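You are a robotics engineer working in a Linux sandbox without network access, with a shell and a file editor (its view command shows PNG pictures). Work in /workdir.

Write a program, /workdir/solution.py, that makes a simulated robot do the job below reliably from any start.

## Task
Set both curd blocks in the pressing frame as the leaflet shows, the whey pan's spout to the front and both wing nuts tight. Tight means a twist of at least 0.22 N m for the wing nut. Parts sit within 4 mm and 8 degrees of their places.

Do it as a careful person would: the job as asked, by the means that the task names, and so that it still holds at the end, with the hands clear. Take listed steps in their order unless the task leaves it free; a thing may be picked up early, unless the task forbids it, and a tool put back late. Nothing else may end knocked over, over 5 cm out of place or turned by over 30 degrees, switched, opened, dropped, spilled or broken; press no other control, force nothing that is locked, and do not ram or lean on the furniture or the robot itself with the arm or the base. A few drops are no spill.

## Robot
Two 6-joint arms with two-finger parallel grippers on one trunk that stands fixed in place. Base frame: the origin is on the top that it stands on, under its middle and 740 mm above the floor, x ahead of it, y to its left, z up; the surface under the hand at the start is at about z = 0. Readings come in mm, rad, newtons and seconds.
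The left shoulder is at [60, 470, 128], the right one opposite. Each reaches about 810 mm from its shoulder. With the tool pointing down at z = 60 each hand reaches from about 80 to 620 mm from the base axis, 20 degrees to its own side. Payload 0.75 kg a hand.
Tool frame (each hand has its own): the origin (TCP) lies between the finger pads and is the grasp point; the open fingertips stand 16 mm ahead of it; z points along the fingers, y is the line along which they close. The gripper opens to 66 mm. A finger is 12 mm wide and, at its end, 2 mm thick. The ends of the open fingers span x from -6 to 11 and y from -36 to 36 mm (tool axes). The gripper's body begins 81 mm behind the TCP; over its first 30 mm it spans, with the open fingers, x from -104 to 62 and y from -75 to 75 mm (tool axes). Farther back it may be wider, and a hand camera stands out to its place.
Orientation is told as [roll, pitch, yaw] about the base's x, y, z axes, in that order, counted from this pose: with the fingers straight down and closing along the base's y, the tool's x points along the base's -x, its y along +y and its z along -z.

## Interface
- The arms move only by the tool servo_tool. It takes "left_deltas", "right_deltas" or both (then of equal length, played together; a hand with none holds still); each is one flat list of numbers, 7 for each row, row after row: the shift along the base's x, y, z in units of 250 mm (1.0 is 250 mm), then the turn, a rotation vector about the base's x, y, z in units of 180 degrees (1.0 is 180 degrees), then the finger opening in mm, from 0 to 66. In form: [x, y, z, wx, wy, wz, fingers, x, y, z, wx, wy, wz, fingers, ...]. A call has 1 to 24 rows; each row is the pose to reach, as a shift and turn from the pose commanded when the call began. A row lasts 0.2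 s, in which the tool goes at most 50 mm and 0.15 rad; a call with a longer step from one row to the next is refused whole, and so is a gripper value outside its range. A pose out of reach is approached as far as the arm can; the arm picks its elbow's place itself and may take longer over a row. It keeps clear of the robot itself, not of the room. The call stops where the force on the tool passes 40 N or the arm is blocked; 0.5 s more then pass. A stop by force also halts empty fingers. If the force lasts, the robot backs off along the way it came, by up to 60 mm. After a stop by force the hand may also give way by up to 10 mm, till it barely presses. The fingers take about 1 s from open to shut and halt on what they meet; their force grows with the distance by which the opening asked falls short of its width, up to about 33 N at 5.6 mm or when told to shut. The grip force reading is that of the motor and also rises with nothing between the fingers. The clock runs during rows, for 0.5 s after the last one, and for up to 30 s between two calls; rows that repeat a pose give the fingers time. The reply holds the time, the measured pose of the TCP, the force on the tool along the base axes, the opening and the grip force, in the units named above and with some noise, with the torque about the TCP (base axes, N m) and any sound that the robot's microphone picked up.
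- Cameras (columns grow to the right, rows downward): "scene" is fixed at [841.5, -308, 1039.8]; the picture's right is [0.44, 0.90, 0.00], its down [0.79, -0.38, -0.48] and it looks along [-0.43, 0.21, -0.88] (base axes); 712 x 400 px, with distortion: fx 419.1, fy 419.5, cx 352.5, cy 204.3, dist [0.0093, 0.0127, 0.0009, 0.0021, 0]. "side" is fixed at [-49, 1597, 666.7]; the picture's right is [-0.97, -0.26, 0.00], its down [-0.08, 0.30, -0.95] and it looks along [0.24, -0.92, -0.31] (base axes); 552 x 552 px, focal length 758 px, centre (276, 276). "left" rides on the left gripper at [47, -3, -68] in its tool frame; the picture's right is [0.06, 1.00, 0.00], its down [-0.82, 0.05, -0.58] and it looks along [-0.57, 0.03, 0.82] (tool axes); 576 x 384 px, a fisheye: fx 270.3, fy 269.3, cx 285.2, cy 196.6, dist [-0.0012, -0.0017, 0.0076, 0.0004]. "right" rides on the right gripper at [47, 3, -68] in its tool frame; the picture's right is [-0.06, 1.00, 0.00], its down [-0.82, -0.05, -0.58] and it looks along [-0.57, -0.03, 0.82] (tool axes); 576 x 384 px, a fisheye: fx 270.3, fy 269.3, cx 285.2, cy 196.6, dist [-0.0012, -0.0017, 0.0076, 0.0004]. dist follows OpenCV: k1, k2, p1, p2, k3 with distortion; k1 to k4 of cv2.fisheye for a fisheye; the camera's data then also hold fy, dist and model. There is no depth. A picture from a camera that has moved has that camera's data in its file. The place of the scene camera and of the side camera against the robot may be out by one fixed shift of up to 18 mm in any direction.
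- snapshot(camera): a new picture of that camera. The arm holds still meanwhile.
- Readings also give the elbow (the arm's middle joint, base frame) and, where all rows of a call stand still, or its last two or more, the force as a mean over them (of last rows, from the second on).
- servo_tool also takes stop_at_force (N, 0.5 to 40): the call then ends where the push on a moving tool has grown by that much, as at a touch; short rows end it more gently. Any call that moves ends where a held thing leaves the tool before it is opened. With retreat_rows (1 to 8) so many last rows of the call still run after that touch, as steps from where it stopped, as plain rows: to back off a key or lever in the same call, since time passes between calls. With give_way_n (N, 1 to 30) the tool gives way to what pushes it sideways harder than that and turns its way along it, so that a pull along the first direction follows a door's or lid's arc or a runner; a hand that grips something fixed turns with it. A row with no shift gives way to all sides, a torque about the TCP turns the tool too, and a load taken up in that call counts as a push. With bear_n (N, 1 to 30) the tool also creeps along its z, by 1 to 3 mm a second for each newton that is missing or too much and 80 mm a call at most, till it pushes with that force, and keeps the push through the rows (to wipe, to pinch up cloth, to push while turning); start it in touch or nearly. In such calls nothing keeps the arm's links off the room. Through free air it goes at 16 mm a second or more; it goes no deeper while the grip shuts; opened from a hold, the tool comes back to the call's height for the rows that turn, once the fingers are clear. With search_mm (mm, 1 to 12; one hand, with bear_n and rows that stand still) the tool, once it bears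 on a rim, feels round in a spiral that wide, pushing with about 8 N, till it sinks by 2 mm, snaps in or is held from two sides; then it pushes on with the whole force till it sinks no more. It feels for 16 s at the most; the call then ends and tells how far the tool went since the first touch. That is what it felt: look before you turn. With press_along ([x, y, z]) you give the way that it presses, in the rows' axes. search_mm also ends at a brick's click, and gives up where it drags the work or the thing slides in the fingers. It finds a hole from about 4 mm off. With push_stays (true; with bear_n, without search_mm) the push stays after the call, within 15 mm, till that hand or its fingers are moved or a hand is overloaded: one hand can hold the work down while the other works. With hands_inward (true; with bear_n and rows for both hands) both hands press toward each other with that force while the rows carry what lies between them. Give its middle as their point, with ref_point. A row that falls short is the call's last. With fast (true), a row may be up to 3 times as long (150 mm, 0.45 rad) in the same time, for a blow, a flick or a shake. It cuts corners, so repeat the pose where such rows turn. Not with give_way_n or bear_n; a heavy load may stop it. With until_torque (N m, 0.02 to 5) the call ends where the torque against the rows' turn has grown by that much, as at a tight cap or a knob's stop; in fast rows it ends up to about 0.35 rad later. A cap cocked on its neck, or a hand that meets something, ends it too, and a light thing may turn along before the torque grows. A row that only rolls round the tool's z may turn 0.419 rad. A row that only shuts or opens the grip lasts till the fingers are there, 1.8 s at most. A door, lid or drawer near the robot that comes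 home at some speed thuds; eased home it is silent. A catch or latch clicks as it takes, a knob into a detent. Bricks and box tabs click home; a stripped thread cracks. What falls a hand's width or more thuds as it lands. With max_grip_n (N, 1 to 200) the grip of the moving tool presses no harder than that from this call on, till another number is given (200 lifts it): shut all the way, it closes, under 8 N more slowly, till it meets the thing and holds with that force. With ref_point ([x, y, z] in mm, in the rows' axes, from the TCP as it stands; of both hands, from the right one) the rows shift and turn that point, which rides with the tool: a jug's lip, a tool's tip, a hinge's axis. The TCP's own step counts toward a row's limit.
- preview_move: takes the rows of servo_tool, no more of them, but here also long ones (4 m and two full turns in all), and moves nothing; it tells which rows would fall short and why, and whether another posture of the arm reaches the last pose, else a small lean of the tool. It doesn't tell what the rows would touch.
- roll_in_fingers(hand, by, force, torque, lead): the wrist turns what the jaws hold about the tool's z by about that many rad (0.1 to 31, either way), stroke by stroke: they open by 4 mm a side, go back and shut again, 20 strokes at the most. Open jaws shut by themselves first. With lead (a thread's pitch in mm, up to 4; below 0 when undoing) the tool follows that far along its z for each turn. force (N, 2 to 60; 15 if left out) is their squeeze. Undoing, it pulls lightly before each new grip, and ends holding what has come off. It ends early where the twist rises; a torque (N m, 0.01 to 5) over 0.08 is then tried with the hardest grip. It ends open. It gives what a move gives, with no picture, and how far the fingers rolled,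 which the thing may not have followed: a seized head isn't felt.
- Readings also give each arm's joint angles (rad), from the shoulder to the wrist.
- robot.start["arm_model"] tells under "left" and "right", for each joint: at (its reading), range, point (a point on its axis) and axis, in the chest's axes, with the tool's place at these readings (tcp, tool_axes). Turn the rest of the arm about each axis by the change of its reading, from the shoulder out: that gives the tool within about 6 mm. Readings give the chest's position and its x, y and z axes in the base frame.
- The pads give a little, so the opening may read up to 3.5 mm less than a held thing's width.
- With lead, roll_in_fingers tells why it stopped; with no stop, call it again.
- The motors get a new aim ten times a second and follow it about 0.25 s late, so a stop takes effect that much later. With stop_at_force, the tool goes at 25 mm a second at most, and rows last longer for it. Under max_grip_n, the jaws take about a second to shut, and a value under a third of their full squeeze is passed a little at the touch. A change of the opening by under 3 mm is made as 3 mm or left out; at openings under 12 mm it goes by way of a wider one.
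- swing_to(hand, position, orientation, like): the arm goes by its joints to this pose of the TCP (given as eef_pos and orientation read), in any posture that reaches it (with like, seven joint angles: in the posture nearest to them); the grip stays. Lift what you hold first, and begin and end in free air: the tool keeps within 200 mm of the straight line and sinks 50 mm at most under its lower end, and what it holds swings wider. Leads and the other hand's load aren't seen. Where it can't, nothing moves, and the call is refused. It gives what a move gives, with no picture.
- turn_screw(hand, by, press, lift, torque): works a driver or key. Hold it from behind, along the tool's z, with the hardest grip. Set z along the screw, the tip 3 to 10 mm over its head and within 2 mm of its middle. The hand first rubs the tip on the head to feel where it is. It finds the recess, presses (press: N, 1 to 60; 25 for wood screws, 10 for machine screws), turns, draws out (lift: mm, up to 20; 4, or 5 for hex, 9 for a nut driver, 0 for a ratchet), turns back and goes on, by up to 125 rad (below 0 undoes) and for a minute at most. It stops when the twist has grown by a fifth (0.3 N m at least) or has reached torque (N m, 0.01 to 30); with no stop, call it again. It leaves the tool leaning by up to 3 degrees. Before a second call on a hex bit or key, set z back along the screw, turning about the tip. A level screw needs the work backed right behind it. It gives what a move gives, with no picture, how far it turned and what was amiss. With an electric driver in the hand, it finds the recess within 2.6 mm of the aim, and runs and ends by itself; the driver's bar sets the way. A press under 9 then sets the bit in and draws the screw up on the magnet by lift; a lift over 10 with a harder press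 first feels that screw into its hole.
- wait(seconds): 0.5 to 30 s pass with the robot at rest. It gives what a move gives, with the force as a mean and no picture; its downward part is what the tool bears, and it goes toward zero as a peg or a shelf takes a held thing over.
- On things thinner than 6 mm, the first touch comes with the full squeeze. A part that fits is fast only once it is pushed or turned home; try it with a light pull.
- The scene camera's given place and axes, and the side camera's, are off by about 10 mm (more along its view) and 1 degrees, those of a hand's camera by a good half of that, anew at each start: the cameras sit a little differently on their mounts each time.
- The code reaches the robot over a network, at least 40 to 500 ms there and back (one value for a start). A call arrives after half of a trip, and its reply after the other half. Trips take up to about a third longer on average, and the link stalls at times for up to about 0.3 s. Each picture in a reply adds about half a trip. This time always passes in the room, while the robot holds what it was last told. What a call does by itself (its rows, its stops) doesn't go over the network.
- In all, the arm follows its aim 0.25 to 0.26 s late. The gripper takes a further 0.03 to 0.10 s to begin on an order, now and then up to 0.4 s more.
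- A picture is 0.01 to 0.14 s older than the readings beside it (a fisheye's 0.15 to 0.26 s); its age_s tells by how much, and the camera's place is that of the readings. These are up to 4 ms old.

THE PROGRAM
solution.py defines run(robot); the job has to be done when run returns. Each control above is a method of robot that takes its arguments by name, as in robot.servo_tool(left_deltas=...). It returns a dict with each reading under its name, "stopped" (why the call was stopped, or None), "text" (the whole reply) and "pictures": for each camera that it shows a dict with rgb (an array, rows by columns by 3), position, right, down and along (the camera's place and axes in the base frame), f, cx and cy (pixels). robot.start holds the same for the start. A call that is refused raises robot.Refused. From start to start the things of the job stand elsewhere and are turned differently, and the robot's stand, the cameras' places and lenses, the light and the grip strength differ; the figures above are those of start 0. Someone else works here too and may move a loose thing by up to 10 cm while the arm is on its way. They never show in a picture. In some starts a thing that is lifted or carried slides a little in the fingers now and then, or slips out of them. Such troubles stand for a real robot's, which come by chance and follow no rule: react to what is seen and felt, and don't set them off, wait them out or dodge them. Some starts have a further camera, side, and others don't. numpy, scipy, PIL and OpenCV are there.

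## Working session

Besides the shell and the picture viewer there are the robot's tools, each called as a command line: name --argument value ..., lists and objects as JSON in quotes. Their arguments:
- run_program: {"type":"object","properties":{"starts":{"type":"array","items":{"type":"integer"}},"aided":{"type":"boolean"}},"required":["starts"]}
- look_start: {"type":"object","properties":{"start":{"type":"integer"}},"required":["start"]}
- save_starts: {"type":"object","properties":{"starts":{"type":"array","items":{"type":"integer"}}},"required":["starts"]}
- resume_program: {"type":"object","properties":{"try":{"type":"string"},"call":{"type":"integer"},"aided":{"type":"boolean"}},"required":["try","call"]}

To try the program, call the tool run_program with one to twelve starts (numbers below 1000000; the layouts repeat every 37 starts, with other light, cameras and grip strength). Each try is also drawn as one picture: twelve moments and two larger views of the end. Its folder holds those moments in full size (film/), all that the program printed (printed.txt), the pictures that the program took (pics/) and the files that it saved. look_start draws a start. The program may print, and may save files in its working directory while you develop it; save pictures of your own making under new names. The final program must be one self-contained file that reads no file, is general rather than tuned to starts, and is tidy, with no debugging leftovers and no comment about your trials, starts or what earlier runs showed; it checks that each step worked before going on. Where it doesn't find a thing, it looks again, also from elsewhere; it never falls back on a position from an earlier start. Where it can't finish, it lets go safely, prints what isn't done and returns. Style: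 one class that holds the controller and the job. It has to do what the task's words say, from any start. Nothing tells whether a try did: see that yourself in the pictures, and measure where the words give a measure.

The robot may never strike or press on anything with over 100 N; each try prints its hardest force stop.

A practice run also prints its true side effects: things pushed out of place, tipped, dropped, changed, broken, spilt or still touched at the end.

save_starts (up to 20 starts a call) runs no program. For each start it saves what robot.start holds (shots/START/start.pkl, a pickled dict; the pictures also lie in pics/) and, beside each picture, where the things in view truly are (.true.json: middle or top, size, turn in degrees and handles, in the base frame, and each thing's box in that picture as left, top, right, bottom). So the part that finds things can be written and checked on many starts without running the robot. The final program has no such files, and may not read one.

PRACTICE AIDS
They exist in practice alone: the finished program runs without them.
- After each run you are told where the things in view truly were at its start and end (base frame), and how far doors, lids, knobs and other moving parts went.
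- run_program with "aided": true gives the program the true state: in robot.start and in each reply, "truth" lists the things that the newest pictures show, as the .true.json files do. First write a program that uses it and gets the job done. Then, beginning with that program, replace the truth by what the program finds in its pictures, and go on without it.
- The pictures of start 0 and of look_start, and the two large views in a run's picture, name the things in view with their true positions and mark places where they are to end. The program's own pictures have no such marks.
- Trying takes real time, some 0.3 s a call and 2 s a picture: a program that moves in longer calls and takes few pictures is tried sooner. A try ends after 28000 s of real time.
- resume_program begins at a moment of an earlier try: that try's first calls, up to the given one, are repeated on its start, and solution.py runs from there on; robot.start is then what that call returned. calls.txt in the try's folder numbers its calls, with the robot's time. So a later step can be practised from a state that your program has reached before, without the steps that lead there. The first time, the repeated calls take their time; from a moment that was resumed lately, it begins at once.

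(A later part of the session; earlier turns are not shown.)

```bash
cd /workdir; sed -n 331,600p src/3_sight.py; cat src/4_motion.py
```

```text
        information, pull = np.zeros_like(self.doubt), np.zeros_like(self.state)
        for outline in outlines:
            pixels, slopes, distances = self.linearise(shot, outline)
            miss = ((pixels - outline.found) * outline.normals).sum(1)
            across = (slopes * outline.normals[..., None]).sum(1)
            noise = np.hypot(0.6, 0.25 * shot.lens['f'] / distances)
            if outline.item is not shot.arm:
                noise = np.hypot(noise, outline.item.shape.ragged * across[:, 2])
            trust = np.clip((outline.score - 0.15) / 0.35, 0, 1)
            weight = trust / noise ** 2 / (1 + (miss / (noise * tolerance)) ** 2) ** 1.5
            weight[outline.inner == SHINY] *= 0.4
            sure = (outline.inner != SHINY) & (outline.outer != SHINY)
            outline.count = sure.sum()
            outline.support = trust[sure & (np.abs(miss) < 2.2 * noise)].sum() / max(sure.sum(), 1)
            # A whole outline may be shifted or swollen a little by light and blur.
            rows = np.c_[across, outline.normals, noise]
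            square, slope = rows.T @ (rows * weight[:, None]), rows.T @ (weight * miss)
            shared = square[:6, 6:] @ np.linalg.inv(square[6:, 6:] + np.diag((12., 12., 4.)))
            square, slope = square[:6, :6] - shared @ square[6:, :6], slope[:6] - shared @ slope[6:]
            motion = self.influence(outline.item) - camera
            information += motion.T @ square @ motion
            pull += motion.T @ (square @ motion @ (self.state - prior) - slope)
        doubt = np.linalg.solve(np.eye(len(prior)) + self.doubt @ information, self.doubt)
        self.state = prior + doubt @ pull
        return (doubt + doubt.T) / 2

    def fit(self, shot, items, least=0.4):
        """Fits the items to the picture, and keeps what those with enough support tell.
        Gives their outlines, each with its support."""
        prior, doubt = self.state.copy(), self.doubt
        outlines = self.outlines(shot, items)
        for _ in range(5):
            swept = self.sweep(shot, outlines, doubt) if outlines else None
            if swept is None:
                break
            doubt, outlines = swept[0], self.outlines(shot, items)
        for reach in (6, 3, 2):
            if reach < 6:
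                outlines = self.outlines(shot, items)
            for outline in outlines:
                match_edges(shot, outline, reach)
            for tolerance in (reach * 0.8, reach * 0.6):
                self.solve(shot, outlines, prior, tolerance)
        self.solve(shot, outlines, prior, 1.2)
        self.doubt = self.solve(shot, [o for o in outlines if o.support >= least], prior, 1.2)
        return outlines

    def sway(self, thing):
        """The ways in which a thing may have moved, one a column: by 1 mm, or tipping by as much.
        A thing that is held tips most easily about the fingers' pads."""
        frame = self.local_pose(thing)
        axes, pivot = frame[:3, :3].T * 0.025, carry(frame, thing.shape.middle)
        if thing.parent is not None and thing.parent.kind == 'arm':
            across = np.cross(Y_AXIS, frame[:3, 2])
            axes, pivot = [0.02 * Y_AXIS, 0.008 * across, 0.015 * frame[:3, 2]], PAD_MIDDLE
        spins = [np.r_[np.cross(axis, frame[:3, 3] - pivot), axis]
                 for axis in axes[:3 if thing.shape.period else 2]]
        return np.c_[np.eye(6)[:, :3], np.transpose(spins)]

    def fit_best(self, shot, cases, judge, enough):
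        """Fits all things for each case, a handicap and a function that prepares the estimate,
        until judge() finds a fit good enough. Keeps the best."""
        best, before = None, (self.state, self.doubt, [thing.base for thing in self.things])

        def restore(state, doubt, bases):
            self.state, self.doubt = state.copy(), doubt.copy()
            for thing, base in zip(self.things, bases):
                thing.base = base

        for handicap, prepare in cases:
            restore(*before)
            prepare()
            parts = [thing for thing in self.known() if thing is not self.leaflet]
            shot.seen = {id(outline.item): outline for outline in self.fit(shot, parts)}
            score = judge() - handicap
            if best is None or score > best[0]:
                best = score, shot.seen, self.state, self.doubt, [t.base for t in self.things]
            if score > enough:
                break
        shot.seen = best[1]
        restore(*best[2:])

    def look(self, arm, watched=None, elsewhere=None):
        """Takes a picture and updates the estimate; shot.seen tells how well each thing fits.
        A watched thing may have been jolted, or, if the fit is much better, lie at the pose
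        elsewhere. Otherwise, where nothing fits, the arm may be other than believed."""
        shot = self.take_picture(arm)
        for thing in self.known():
            if thing.kind in HANDLING:
                self.drift(thing, 0.1, 0.001)

        def jolt():
            if elsewhere is not None:
                self.admit(watched, elsewhere, watched.parent, np.zeros(6))
            self.loosen(watched, 4 * self.sway(watched))

        def unsettle():
            self.doubt[arm.offset, arm.offset] += np.diag(JOINT_ERROR / 2) ** 2

        def agreement():
            supports = [o.support for o in shot.seen.values() if o.count > 12 and o.item.trust > 0]
            return np.mean(supports) if len(supports) > 1 else 1.0

        if watched:
            cases = [(0, tuple), (0.15 if elsewhere is None else 0.3, jolt)]
            self.fit_best(shot, cases, lambda: self.support(shot, watched, 0.45), 0.92)
        else:
            self.fit_best(shot, [(0, tuple), (0.25, unsettle)], agreement, 0.5)
        for outline in shot.seen.values():
            thing = outline.item
            if thing.parent is None and outline.count > 12:
                if outline.support > 0.75:
                    thing.trust = min(thing.trust + 1, 3)
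                elif outline.support < 0.5 and outline.share > 0.4:
                    thing.trust = max(thing.trust - (2 if outline.share > 0.8 else 1), 0)
        if self.pan.parent is None and self.support(shot, self.pan) > 0.45:
            self.check_spout(shot)
        self.check_moulds(shot)
        return shot

    def check_moulds(self, shot):
        for thing in self.lying_about():
            if thing.kind == 'mould' and thing.upset and self.support(shot, thing) > 0.7:
                self.check_mouth(shot, thing)

    def check_spout(self, shot):
        """Counts votes on which side of the pan shows its spout, and turns its model to suit."""
        pan, camera = self.pan, self.pose_of(shot.arm.camera)
        marks = np.array(list(itertools.product((-70, -64, -58, 58, 64, 70), (-4, 4), [2])))
        points = carry(self.pose_of(pan), marks)
        pixels = project(shot.lens, carry(inverse(camera), points))
        clear = cast(camera[:3, 3], unit(points - camera[:3, 3]), self.bodies(shot.arm, pan))[1] < 0
        votes = -np.sign(marks[:, 0]) * contrast(shot, STEEL, TABLE, pixels)
        pan.votes += votes[clear & in_view(shot, pixels)].sum()
        if pan.votes < -3:
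            pan.base, pan.votes = pan.base @ turn(Z_AXIS, np.pi), -pan.votes

    def shading(self, shot, frame, first, second):
        """How much brighter, as a logarithm, one arc about the frame's z is than another, or nan
        if they are out of view. Each has a radius and a height, and lies on the camera's side."""
        view = inverse(self.pose_of(shot.arm.camera)) @ frame
        x, y, _ = inverse(view)[:3, 3]
        angles = np.arctan2(y, x) + np.linspace(-1, 1, 9)
        arcs = [np.c_[radius * np.cos(angles), radius * np.sin(angles), np.full(9, height)]
                for radius, height in (first, second)]
        pixels = project(shot.lens, carry(view, np.array(arcs)))
        column, row = pixels[:, in_view(shot, pixels).all(0)].T.astype(int)
        light = np.log(shot.image[row, column].sum(2) + 1)
        return np.median(light[:, 0] - light[:, 1]) if len(light) > 2 else np.nan

    def shows_curd(self, shot, seat):
        """Whether a curd's top shows at this pose in a mould, brighter than the wall behind it."""
        return self.shading(shot, seat, (-10, 46), (-27, 52)) > 0.1

    def check_mouth(self, shot, mould):
        """A mould has the same outline either way up, but its open end is dark inside the rim.
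        Turns its model over if the end that faces the camera is not as believed."""
        frame, height = self.pose_of(mould), 2 * mould.shape.middle[2]
        eye = carry(inverse(frame), self.pose_of(shot.arm.camera)[:3, 3])
        end = np.clip(eye[2], 0, height)
        way = eye - end * Z_AXIS
        if np.linalg.norm(way) < 220 and abs(unit(way)[2]) > 0.45:
            dark = self.shading(shot, frame, (28.2, end), (22, end))
            if dark < 0.15 if end else dark > 0.45:
                turned = frame @ shift(z=height) @ turn(Y_AXIS, np.pi)
                self.admit(mould, turned, None, (0, 0, 0.1, 0.002, 0.002, 0))
                self.drift(mould, 1.5, 0.03)

    def calibrate_fingers(self, shot):
        """Finds where the camera sits on the hand from where the fingers show."""
        outlines = self.fit(shot, [shot.arm], 0.5)
        self.mask_fingers(shot)
        return outlines[0].support >= 0.5

    def blobs(self, shot, thing):
        """Patches of the thing's material that no other thing explains, as points on the table."""
        form = thing.shape
        own = shot.likely[form.solids[0].material]
        rivals = shot.likely[[TABLE, OTHER]].sum(0) + 0.15 * shot.likely[WOOD:SHINY].sum(0)
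        chance = own / (own + rivals)
        chance = cv2.resize(chance, shot.open.shape[::-1], interpolation=cv2.INTER_AREA)
        free, spots, depth = self.free_cells(shot, form.solids[0].middle[2], thing)
        free &= (chance > 0.4) & (depth < 560 + form.size)
        labels = cv2.connectedComponents(free.astype(np.uint8))[1]
        areas = np.bincount(labels.ravel(), ((depth * CELL / shot.lens['f']) ** 2).ravel())
        return [spots[labels == label] for label in np.argsort(-areas)
                if label and 0.15 < areas[label] / form.size ** 2 < 14][:6]

    @staticmethod
    def guesses(thing, spots, rest):
        """Poses in which the thing could lie on a patch, toppled by the angle rest."""
        form, centred = thing.shape, shift(*-thing.shape.middle[:2])
        if rest:
            yaws, centred = np.arange(12 if rest < 3 else 1) * np.pi / 6, resting(thing.kind, rest)
        elif thing.kind == 'leaflet':
            foot = spots[:, 0] < np.percentile(spots[:, 0], 3) + 40
            yaws, spots = [-0.2, 0, 0.2], spots[foot] + (76, 0)
        elif form.size < 50 or not form.period:
            yaws = np.arange(0, form.period or 0.1, np.pi / 6)
        else:
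            axis = np.linalg.eigh(np.cov(spots.T))[1][:, 0]
            yaws = np.arctan2(axis[1], axis[0]) + np.arange(0, form.period, np.pi / 2)
        return [shift(*spots.mean(0)) @ turn(Z_AXIS, yaw) @ centred for yaw in yaws]

    @staticmethod
    def ambiguous(thing):
        """Whether a wrong pose may fit the thing nearly as well as the right one: it may have
        toppled, or most of its outline runs along its length."""
        return thing.fallen or thing.kind == 'bar'

    def try_patch(self, shot, thing, spots):
        """Takes the thing to lie on the patch if its outline fits there better than before."""
        state, doubt, before = self.state.copy(), self.doubt.copy(), (thing.base, thing.parent)
        width, starts = max(0.25 * thing.shape.size, 0.5 * spots.std(0).max()), []

        def suppose(guess):
            self.state, self.doubt = state.copy(), doubt.copy()
            self.admit(thing, guess, None, (0, 0, 0.1, 0.002, 0.002, 0))
            self.drift(thing, width, 0.15)

        for rest in [0, *(TOPPLING[thing.kind].rests if thing.fallen else ())]:
            ranking = []
            for guess in self.guesses(thing, spots, rest):
                suppose(guess)
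                outlines = self.outlines(shot, [thing])
                swept = self.sweep(shot, outlines, self.doubt) if outlines else None
                if swept is not None and swept[1] > 0.2:
                    ranking.append((swept[1], self.pose_of(thing)))
            starts += [guess for _, guess in sorted(ranking, key=lambda entry: -entry[0])[:3]]
        best, (share, count, least) = None, PROOF.get(thing.kind, (0.7, 12, 0.72))
        least = max(least, self.support(shot, thing) + (0.04 if self.ambiguous(thing) else 0.15))
        for guess in starts:
            suppose(guess)
            for outline in self.fit(shot, [thing]):
                if (outline.share > share and outline.count > count and outline.support > least
                        and on_table(self.pose_of(thing)[:2, 3])):
                    best, least = (outline, self.state, self.doubt, guess), outline.support
        if best is None:
            self.state, self.doubt, (thing.base, thing.parent) = state, doubt, before
            return False
        shot.seen[id(thing)], self.state, self.doubt, thing.base = best
        thing.trust, thing.votes = 2 if thing is self.leaflet else 1, 0
        return True

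    @staticmethod
    def support(shot, thing, unseen=0.0):
        """What share of the thing's outline the picture bears out."""
        return shot.seen[id(thing)].support if id(thing) in shot.seen else unseen

    def discover(self, shot):
        """Seeks in the picture the things whose places are not known or not confirmed."""
        tried = set()
        for thing in sorted(self.things, key=lambda thing: thing.trust):
            doubted = thing.trust < 2 and self.support(shot, thing) < 0.7
            if self.ambiguous(thing) and thing.parent is None and id(thing) in shot.seen:
                doubted = self.support(shot, thing) < 0.95
            if doubted and (thing.kind, thing.fallen) not in tried:
                patches = self.blobs(shot, thing)
                if not any(self.try_patch(shot, thing, spots) for spots in patches):
                    tried.add((thing.kind, thing.fallen))
        self.check_moulds(shot)

    # ------------------------------------------------------------ motion

    def command(self, arm, aims, opening, **options):
        """Sends poses of the tool, one a row, and keeps track of what the motors are aimed at.
        Gives the reason if the move was stopped."""
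        arm.fingers = opening
        for first in range(0, len(aims), 24):
            rows = [np.r_[difference(aim, arm.aim) / ROW_UNITS, opening]
                    for aim in aims[first:first + 24]]
            reply = self.robot.servo_tool(
                **{arm.side + '_deltas': np.concatenate(rows).tolist()}, **options)
            self.take_readings(reply)
            arm.aim = aims[first + len(rows) - 1]
            if 'now the measured' in reply['text']:
                arm.aim = arm.reading
            stopped = reply['stopped'] or 'out of reach' in reply['text'] and 'out of reach'
            arm.adrift = arm.adrift or bool(stopped)
            if arm.load and opening == 0 and (arm.opening < arm.least_width
                                              or 'left the tool' in reply['text']):
                raise Slipped
            if stopped:
                return stopped
        return None

    def relax(self, arm):
        """Aims the motors where their joints rest without pulling against their friction.
        After a stop their aim is not known, and only a move to a given pose settles it."""
        joints = solve_joints(arm.side, arm.reading)
        joints += (joint_loads(arm.side, joints) * arm.leads)[:, 0]
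        joints = np.clip(joints, *JOINT_RANGE.T)
        aim = chain(arm.side, joints)[6]
        if not arm.adrift:
            self.command(arm, [aim], arm.fingers)
            return
        angles = Rotation.from_matrix((aim @ DOWNWARD)[:3, :3]).as_euler('xyz')
        try:
            self.take_readings(self.robot.swing_to(
                hand=arm.side, position=aim[:3, 3].tolist(), orientation=angles.tolist(),
                like=np.insert(joints * JOINT_SIGNS[arm.side], 2, 0).tolist()))
            arm.aim, arm.adrift = aim, False
        except self.robot.Refused:
            pass

    def follow(self, arm, postures, hold=1, touching=False, **options):
        """Plays true postures, one a row, with each motor's aim leading by its joint's friction."""
        if arm.adrift:
            self.relax(arm)
        targets = [posture - self.joint_errors(arm) for posture in postures]
        targets = [solve_joints(arm.side, arm.reading)] + targets + targets[-1:] * hold
        lead, aims = solve_joints(arm.side, arm.aim) - targets[0], [arm.aim]
        for before, after in zip(targets, targets[1:]):
            sag, friction = (joint_loads(arm.side, after) * arm.leads).T
            lead = np.clip(lead + 20 * (after - before), sag - friction, sag + friction)
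            for target in [before] * (len(aims) == 1) + [after]:
                aims += steps_between(aims[-1], chain(arm.side, target + lead)[6], 48, 0.145)
        stopped = self.command(arm, aims[1:], arm.fingers, **options)
        if not stopped and not touching:
            way = (lead - sag) / friction
            self.learn_leads(arm, np.where(np.abs(way) > 0.9, np.sign(way), 0))
        return stopped

    @staticmethod
    def learn_leads(arm, ways):
        """Corrects the sag and friction of the joints that were last turning, by their ways.
        A lead far beyond them shows that the motors are not aimed as believed."""
        reached = solve_joints(arm.side, arm.reading)
        leads, factors = solve_joints(arm.side, arm.aim) - reached, joint_loads(arm.side, reached)
        sag, friction = (factors * arm.leads).T
        arm.adrift = np.any(np.abs(leads - sag) > friction + 0.018)
        for joint in np.nonzero(ways)[0]:
            row = factors[joint] * (1, ways[joint])
            doubt = arm.lead_doubt[joint] + np.diag(0.1 * LEAD_DOUBT[joint]) ** 2
            spread = row @ doubt @ row + LEAD_SCATTER[joint] ** 2
            bound = 3 * np.sqrt(spread)
            surprise = np.clip(leads[joint] - row @ arm.leads[joint], -bound, bound)
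            arm.leads[joint] += doubt @ row * surprise / spread
            arm.leads[joint, 1] = max(arm.leads[joint, 1], 0.3 * LEADS[joint, 1])
            arm.lead_doubt[joint] = doubt - np.outer(doubt @ row, doubt @ row) / spread

    @staticmethod
    def paced(side, postures, pace):
        """Postures a row apart along a path, starting and ending gently; pace is in mm a row."""
        postures = np.vstack([np.linspace(a, b, int(np.abs(b - a).max() / 0.1) + 1, False)
                              for a, b in zip(postures, postures[1:])] + [postures[-1]])
        tools = [chain(side, posture)[-1] for posture in postures]
        steps = np.array([difference(b, a) for a, b in zip(tools, tools[1:])])
        rows = np.maximum(np.linalg.norm(steps[:, :3], axis=1) / pace,
                          np.linalg.norm(steps[:, 3:], axis=1) / 0.11)
        rows = np.r_[0, np.cumsum(rows + 1e-6)]
        count = int(rows[-1]) + (3 if rows[-1] > 1 else 1)
        speeds = np.minimum(np.minimum(np.arange(count) + 1, count - np.arange(count)), 3)
        marks = np.cumsum(speeds) / speeds.sum() * rows[-1]
        return np.array([np.interp(marks, rows, angles) for angles in postures.T]).T

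    def travel(self, arm, *legs, **options):
        """Moves along legs of (postures, pace), slowing down between them."""
        rows = [self.posture(arm)]
        for postures, pace in legs:
            if len(postures):
                rows += list(self.paced(arm.side, [rows[-1], *postures], pace))
        return self.follow(arm, rows[1:], **options) if rows[1:] else None

    def glide(self, arm, goal, pace=12, **options):
        """Moves the tool to a pose along a straight line."""
        tools = steps_between(self.pose_of(arm), goal, 15, 0.08)
        return self.travel(arm, ([solve_joints(arm.side, tool) for tool in tools], pace), **options)

    def roll(self, arm, angle, opening, step=0.39, **options):
        """Sets the fingers, then turns the last joint alone to this angle, by step a row."""
        change = angle - solve_joints(arm.side, arm.aim)[5]
        count = int(abs(change) / step) + 1
        aims = [arm.aim @ turn(Z_AXIS, change * k / count) for k in range(count + 1)]
        size = min(int(3.1 / step), 24)
        for first in range(0, count + 1, size):
            if self.command(arm, aims[first:first + size], opening, **options):
                return True
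        return False

    def set_fingers(self, arm, opening, **options):
        return self.command(arm, [arm.aim] * 2, opening, **options)

    @staticmethod
    def outlook(arm, azimuth, radius, roll, tilt=-0.2):
        """A pose of the tool over the table, with the azimuth counted toward the other arm."""
        inward = 1 if arm.side == 'right' else -1
        return (shift(*SHOULDERS[arm.side][:2]) @ turn(Z_AXIS, inward * azimuth)
                @ shift(radius, 0, 290) @ turn(Z_AXIS, inward * roll) @ turn(Y_AXIS, -tilt)
                @ DOWNWARD)
```

```bash
cd /workdir; cat src/5_plan.py src/7_nuts.py
```

```text
    # ------------------------------------------------------------ planning

    @staticmethod
    def room(side, posture, opening, around, enough, load=None, floor=0.0, factor=1.0):
        """How far the arm, and the points of its load, stay from the obstacles, the floor and the
        zone round its own foot. The distance from the floor counts so many times."""
        links = chain(side, posture)
        fingers = carry(links[6], finger_points(opening))
        palm = carry(links[6], PALM_SKIN)
        groups = [(fingers if load is None else np.vstack([fingers, carry(links[6], load)]), 0),
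                  (palm, 6), (carry(links[3], FOREARM_SKIN), 20)]
        enough = min(enough, solid_distance(NO_GO[side], np.vstack([fingers, palm])).min())
        for points, allowance in groups:
            enough = min(enough, factor * (points[:, 2].min() - floor - allowance))
            enough = clearance(points, around, enough + allowance) - allowance
        return enough

    def load_points(self, arm):
        return arm.load and carry(self.local_pose(arm.load), SKINS[arm.load.kind])

    def route(self, arm, goal, last_opening=None):
        """A free way to a posture: out of the tight spot, across above the loose things, and in.
        Gives these three legs. The fingers may have another opening on the last."""
        around, load = obstacles(self.bodies(arm, arm.load)), self.load_points(arm)
        first_opening = max(arm.opening, arm.fingers)

        def room(posture, enough, floor=TALLEST_PART, opening=first_opening):
            return self.room(arm.side, posture, opening, around, enough, load, floor)

        def free(first, last, margin):
            part, sweep = 0.0, np.abs(last - first) @ (700, 700, 500, 250, 250, 130) + 1
            while part < 1:
                gap = room(first + (last - first) * part, margin + 50)
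                if gap < margin:
                    return False
                part += (gap - margin + min(margin, 14)) / sweep
            return True

        def exits(posture, opening, margin):
            tool = chain(arm.side, posture)[6]
            need = min(0.7 * room(posture, 12, 0, opening) - 0.5, 7)
            inward = unit((SHOULDERS[arm.side] - tool[:3, 3]) * (1, 1, 0))

            def climb(steps, start, length):
                for up in range(0, 301, 15):
                    steps = steps + [nearest_posture(arm.side, shift(z=up) @ start)] * (up > 0)
                    if up and room(steps[-1], 8, 0, opening) < need:
                        return
                    if room(steps[-1], margin) >= margin:
                        yield length + up, steps
                    if length or up not in (0, 15, 60):
                        continue
                    for way in (inward, -X_AXIS, X_AXIS):
                        row = [nearest_posture(arm.side, shift(*way * step + Z_AXIS * up) @ tool)
                               for step in range(20, 121, 20)]
                        if all(room(step, 8, 0, opening) >= max(need, 6) for step in row):
                            aside = climb(steps + row, chain(arm.side, row[-1])[6], up + 150)
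                            yield from itertools.islice(aside, 0, 9, 4)

            return climb([posture], tool, 0)

        for margin in (22, 12, 6):
            ends = [sorted(exits(*end, margin), key=lambda way: way[0]) for end in (
                (self.posture(arm), first_opening), (goal, last_opening or first_opening))]
            pairs = sorted(itertools.product(*(ways[:1] + ways[2::2] for ways in ends)),
                           key=lambda pair: pair[0][0] + pair[1][0])
            for (_, out), (_, back) in pairs:
                if free(out[-1], back[-1], margin):
                    return out[1:], back[-1:], back[-2::-1]
        return None

    def strain(self, arm, tool):
        """How awkward a pose of the tool is for the arm; infinite if it cannot be had."""
        joints = solve_joints(arm.side, tool) - self.joint_errors(arm)
        if not within_range(joints, 0.08):
            return np.inf
        return (2 * max(0.95 - joints[2], 0) + 3 * max(0.7 - joints[2], 0)
                + 2 * max(0.7 - joints[4], 0) + 0.3 * abs(joints[3]) + 0.04 * joints[5] ** 2)

    def stance(self, arm, thing, frame, grip, heights, around, limit):
        """The best turn of the thing, among those that look alike, for the hand to work at these
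        heights over its pose. Gives its cost and that turn, or None if it exceeds the limit."""
        options = []
        for angle in np.arange(0, 2 * np.pi - 0.01, thing.shape.period or np.pi / 12):
            tool = frame @ turn(Z_AXIS, angle) @ grip.tool
            slant = abs(tool[2, 1]) * on_its_side(frame)
            if tool[2, 2] < 0 and slant < 0.75:
                cost = self.strain(arm, shift(z=heights[-1]) @ tool) + 2.5 * slant
                options.append((cost, angle, tool))
        best = limit, None
        for cost, angle, tool in sorted(options, key=lambda option: option[0]):
            if cost >= best[0]:
                break
            gap = 14
            for height in heights:
                posture = solve_joints(arm.side, shift(z=height) @ tool)
                gap = self.room(arm.side, posture, grip.opening, around, gap, factor=4)
                if gap < 1.5 or cost + 0.012 * (14 - gap) ** 2 >= best[0]:
                    break
            else:
                best = cost + 0.012 * (14 - gap) ** 2, angle
        return best

    def surroundings(self, thing):
        return obstacles([(other.shape, self.pose_of(other)) for other in self.known()
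                          if other is not thing] + [(FIXTURES, np.eye(4))])

    @staticmethod
    def grip_cost(thing, grip, arm):
        """Arms and grips that have failed with this thing before cost more."""
        failed = [plan.grip is grip for plan in thing.failures if plan.arm is arm]
        return grip.cost + min(0.2 * len(failed), 0.8) + 0.4 * sum(failed)

    def plan_move(self, thing, source, seat, limit=5.0):
        """The cheapest arm and grip that take the thing from a pose to a seat, or None."""
        best, around, hover = None, self.surroundings(thing), seat.rims[0] + 15
        grips = (RIGHTING_GRIPS if toppled(source) else GRIPS)[thing.kind]
        for grip, arm in itertools.product(grips, self.arms):
            base, target = self.grip_cost(thing, grip, arm), self.seat_pose(seat)
            if seat.threaded:
                target = shift(z=-hover) @ reachable(arm.side, shift(z=hover) @ target, grip.tool)
                base += LEAN_COST * lean(target) if grip.axial else np.inf
            cost, start = self.stance(arm, thing, source, grip, (0, 15, APPROACH), around,
                                      limit - base)
            if start is not None:
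                more, end = self.stance(arm, thing, target, grip, (seat.drop, hover), around,
                                        limit - base - cost)
                if end is not None:
                    limit = base + cost + more
                    best = Record(thing=thing, arm=arm, grip=grip, start=start, end=end,
                                  seat=seat, cost=limit, way=None)
        return best

    def seat_pose(self, seat):
        return self.pose_of(seat.on) @ seat.place

    def free_seats(self, thing, rest=0.0):
        """Places on the table, well apart, where the thing could be put down, its top leaning
        away from the robot by the angle rest; the roomiest and handiest first."""
        around, places, seats = self.surroundings(thing), [], []
        yaws = (-0.8, 0.8) if rest else np.arange(0, thing.shape.period or 0.1, np.pi / 4)
        for x, y, yaw in itertools.product(range(110, 480, 30), range(-330, 331, 30), yaws):
            place = shift(x, y) @ turn(Z_AXIS, yaw) @ resting(thing.kind, rest)
            gap = clearance(carry(place, SKINS[thing.kind]), around, 55)
            if gap > 22:
                places.append((0.01 * np.hypot(x - 210, 0.7 * y) - 0.03 * gap, place))
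        for _, place in sorted(places, key=lambda entry: entry[0]):
            if all(np.linalg.norm(difference(place, seat.place) * (1, 1, 1, 0, 0, 80)) > 55
                   for seat in seats):
                seats.append(Record(on=None, place=place, rims=[0], drop=0, play=8, threaded=False))
                yield seats[-1]

    def plan_relay(self, thing, seat, limit, rest=0.0):
        """A move to a free place from which the thing can be taken on to its seat, or None."""
        best, kind = None, thing.kind
        for number, stop in enumerate(self.free_seats(thing, rest)):
            if rest:
                seat = Record(**vars(stop))
                seat.place = stop.place @ inverse(resting(kind, rest)) @ resting(kind, raised(rest))
            onward = Record(cost=0) if rest > 0 else self.plan_move(thing, stop.place, seat, limit)
            first = onward and self.plan_move(thing, self.pose_of(thing), stop, limit - onward.cost)
            if first:
                best, limit = first, first.cost + onward.cost
            if number > (5 if best else 25):
                break
        return best

    def plan_drag(self, bar, seat):
        """A move that slides the bar, held near one end, to where its middle can be taken."""
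        source, around, plans = self.pose_of(bar), self.surroundings(bar), []
        for grip, arm in itertools.product(DRAGGING_GRIPS, self.arms):
            cost, start = self.stance(arm, bar, source, grip, (0, 15, APPROACH), around, 5)
            if start is not None:
                plans.append(Record(thing=bar, arm=arm, grip=grip, start=start,
                                    cost=cost + self.grip_cost(bar, grip, arm)))

        def slides_freely(plan):
            first = source @ turn(Z_AXIS, plan.start) @ plan.grip.tool
            tools = steps_between(first, shift(*plan.way) @ first, 20, 1)
            load = carry(inverse(plan.grip.tool), SKINS['bar'])
            return all(self.strain(plan.arm, tool) < 3 and self.room(
                plan.arm.side, solve_joints(plan.arm.side, tool), plan.grip.opening, around, 4,
                load, floor=-50) >= 4 for tool in tools + [shift(z=APPROACH) @ tools[-1]])

        for length, angle in itertools.product((25, 50, 100, 150, 200), np.arange(8) * np.pi / 4):
            way = source[:3, :3] @ (length * np.cos(angle), length * np.sin(angle), 0)
            stop = Record(on=None, place=shift(*way) @ source, play=8)
            if plans and self.plan_move(bar, stop.place, seat, 3.0):
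                for plan in sorted(plans, key=lambda plan: plan.cost):
                    plan.way, plan.seat = way, stop
                    if slides_freely(plan):
                        return plan
        return None

    def lying_about(self):
        return [thing for thing in self.known()
                if thing.kind in HANDLING and thing.parent is None and thing.trust > 0]

    def is_blocked(self, seat, kind):
        """Whether a loose thing of another kind stands where a part of this kind is to go."""
        points = carry(self.seat_pose(seat), SKINS[kind])
        return any(clearance(points, obstacles([(other.shape, self.pose_of(other))]), 3) < 3
                   for other in self.lying_about() if other.kind != kind)

    def plan(self, things, seat):
        """The next move toward having one of the things on the seat, or None. A toppled thing
        is stood up on the table, a quarter turn at a time, or first laid top toward the robot."""
        if self.is_blocked(seat, things[0].kind):
            return None
        upright = [thing for thing in things if not toppled(self.pose_of(thing))]
        plans = [self.plan_move(thing, self.pose_of(thing), seat) for thing in upright]
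        best = min(filter(None, plans), key=lambda plan: plan.cost, default=None)
        if best and best.cost < RELAY_COST + 0.6:
            return best
        for thing in upright:
            relay = self.plan_relay(thing, seat, best.cost - RELAY_COST if best else 8.0)
            if relay:
                return relay
        for thing in things:
            angle = lean(self.pose_of(thing))
            if thing.kind in TOPPLING and toppled(self.pose_of(thing)):
                best = (best or self.plan_relay(thing, seat, 6.0, raised(angle))
                        or self.plan_relay(thing, seat, 8.0, -angle))
            elif thing.kind == 'bar':
                best = best or self.plan_drag(thing, seat)
        return best

    def plan_clearing(self, things, seat):
        """A move that takes away the loose thing that crowds the things or the seat most."""
        def gap(other, frame):
            poses = [self.pose_of(thing) for thing in things if thing is not other]
            busy = obstacles([(things[0].shape, at) for at in poses + [self.seat_pose(seat)]])
            return clearance(carry(frame, SKINS[other.kind]), busy, 100)

        near = [other for other in self.lying_about() if gap(other, self.pose_of(other)) < 80]
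        for other in sorted(near, key=lambda other: gap(other, self.pose_of(other))):
            for stop in itertools.islice(self.free_seats(other), 30):
                plan = gap(other, stop.place) > 90 and self.plan_move(
                    other, self.pose_of(other), stop)
                if plan:
                    return plan
        return None

    # ------------------------------------------------------------ the wing nuts

    def catch_thread(self, plan):
        """Turns the held nut onto its stud; True if it then withstands a light pull."""
        arm, nut, seat = plan.arm, plan.thing, plan.seat

        def screw(angle, drop, **options):
            stud, grip = self.seat_pose(seat), inverse(self.local_pose(nut))
            top = stud @ shift(z=drop) @ turn(Z_AXIS, heading(inverse(stud) @ self.pose_of(nut)))
            path = [nearest_posture(arm.side, top @ turn(Z_AXIS, -part * angle), grip)
                    for part in np.linspace(0, 1, 25)]
            return self.travel(arm, (path, 8), hold=2, touching=True, **options)

        start = arm.joints[5]
        if screw(STROKE_END - start, seat.drop - 0.5, until_torque=0.15):
            screw(start - arm.joints[5] - 0.3, 0)
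            return False
        pulled = nearest_posture(arm.side, shift(z=4.5) @ self.pose_of(nut),
                                 inverse(self.local_pose(nut)))
        self.glide(arm, chain(arm.side, pulled)[6], 3, hold=2, touching=True)
        self.loosen(nut, np.c_[self.sway(nut), (0, 0, 0, 0, 0, 0.15)])
        self.look(arm, nut)
        caught = self.off_seat(nut, seat)[1] < 1.5
        if caught:
            self.relax(arm)
        return caught

    def stroke(self, arm, step):
        """Turns the fork on by step a row; True if the nut is tight before the stroke's end."""
        tight = False
        if self.roll(arm, STROKE_END, FORK_OPENING, step, until_torque=0.12):
            for _ in range(14):
                self.roll(arm, solve_joints(arm.side, arm.aim)[5] + 0.03, FORK_OPENING)
                tight = -arm.torque @ arm.reading[:3, 2] > TIGHT_TWIST
                if tight:
                    break
            self.roll(arm, arm.joints[5] - 0.15, FORK_OPENING)
        self.set_fingers(arm, FULL_OPENING)
        return tight

    def tighten(self, nut):
        """Runs the nut down its stud, half a turn a stroke, until it is tight on the bar."""
        arm, stud = nut.arm, shift(0, np.sign(nut.base[1, 3]) * STUD_Y)

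        def follow_nut(turned):
            rest = self.local_pose(nut)
            place = stud @ shift(z=rest[2, 3] - PITCH * turned / (2 * np.pi))
            for doubt in (0.15, 0.6):
                self.admit(nut, place @ turn(Z_AXIS, heading(rest) - turned), self.frame,
                           (0.3, 0.3, 0.4, 0.003, 0.003, doubt))
                if self.support(self.look(arm), nut) > 0.65:
                    break
            return self.local_pose(nut)[2, 3] - BAR_TOP

        def goal(height=APPROACH):
            joints = nearest_posture(arm.side, shift(z=height) @ self.pose_of(nut) @ FORK)
            joints[5] = wrapped(joints[5] + STROKE_END - ACROSS, np.pi) - STROKE_END + ACROSS
            return chain(arm.side, joints)[6]

        self.park(self.other(arm))
        arm.fingers, nut.tight = FULL_OPENING, False
        if not any(self.go(arm, goal(), hold=2) for _ in range(3)):
            raise Stuck('a wing nut cannot be reached')
        gap = follow_nut(0)
        for _ in range(24):
            start = solve_joints(arm.side, goal(0))[5] - self.joint_errors(arm)[5]
            self.roll(arm, start, FULL_OPENING)
            self.settle(arm, lambda: goal(0), 1.5, 1.5, 3)
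            self.relax(arm)
            tight = self.stroke(arm, 0.39 if gap > 2.5 else 0.08)
            gap = follow_nut(max(arm.joints[5] - start - FORK_PLAY, 0))
            if tight and gap < 2:
                self.lift(arm, APPROACH)
                nut.tight = True
                return
        raise Stuck('a wing nut does not get tight')
```

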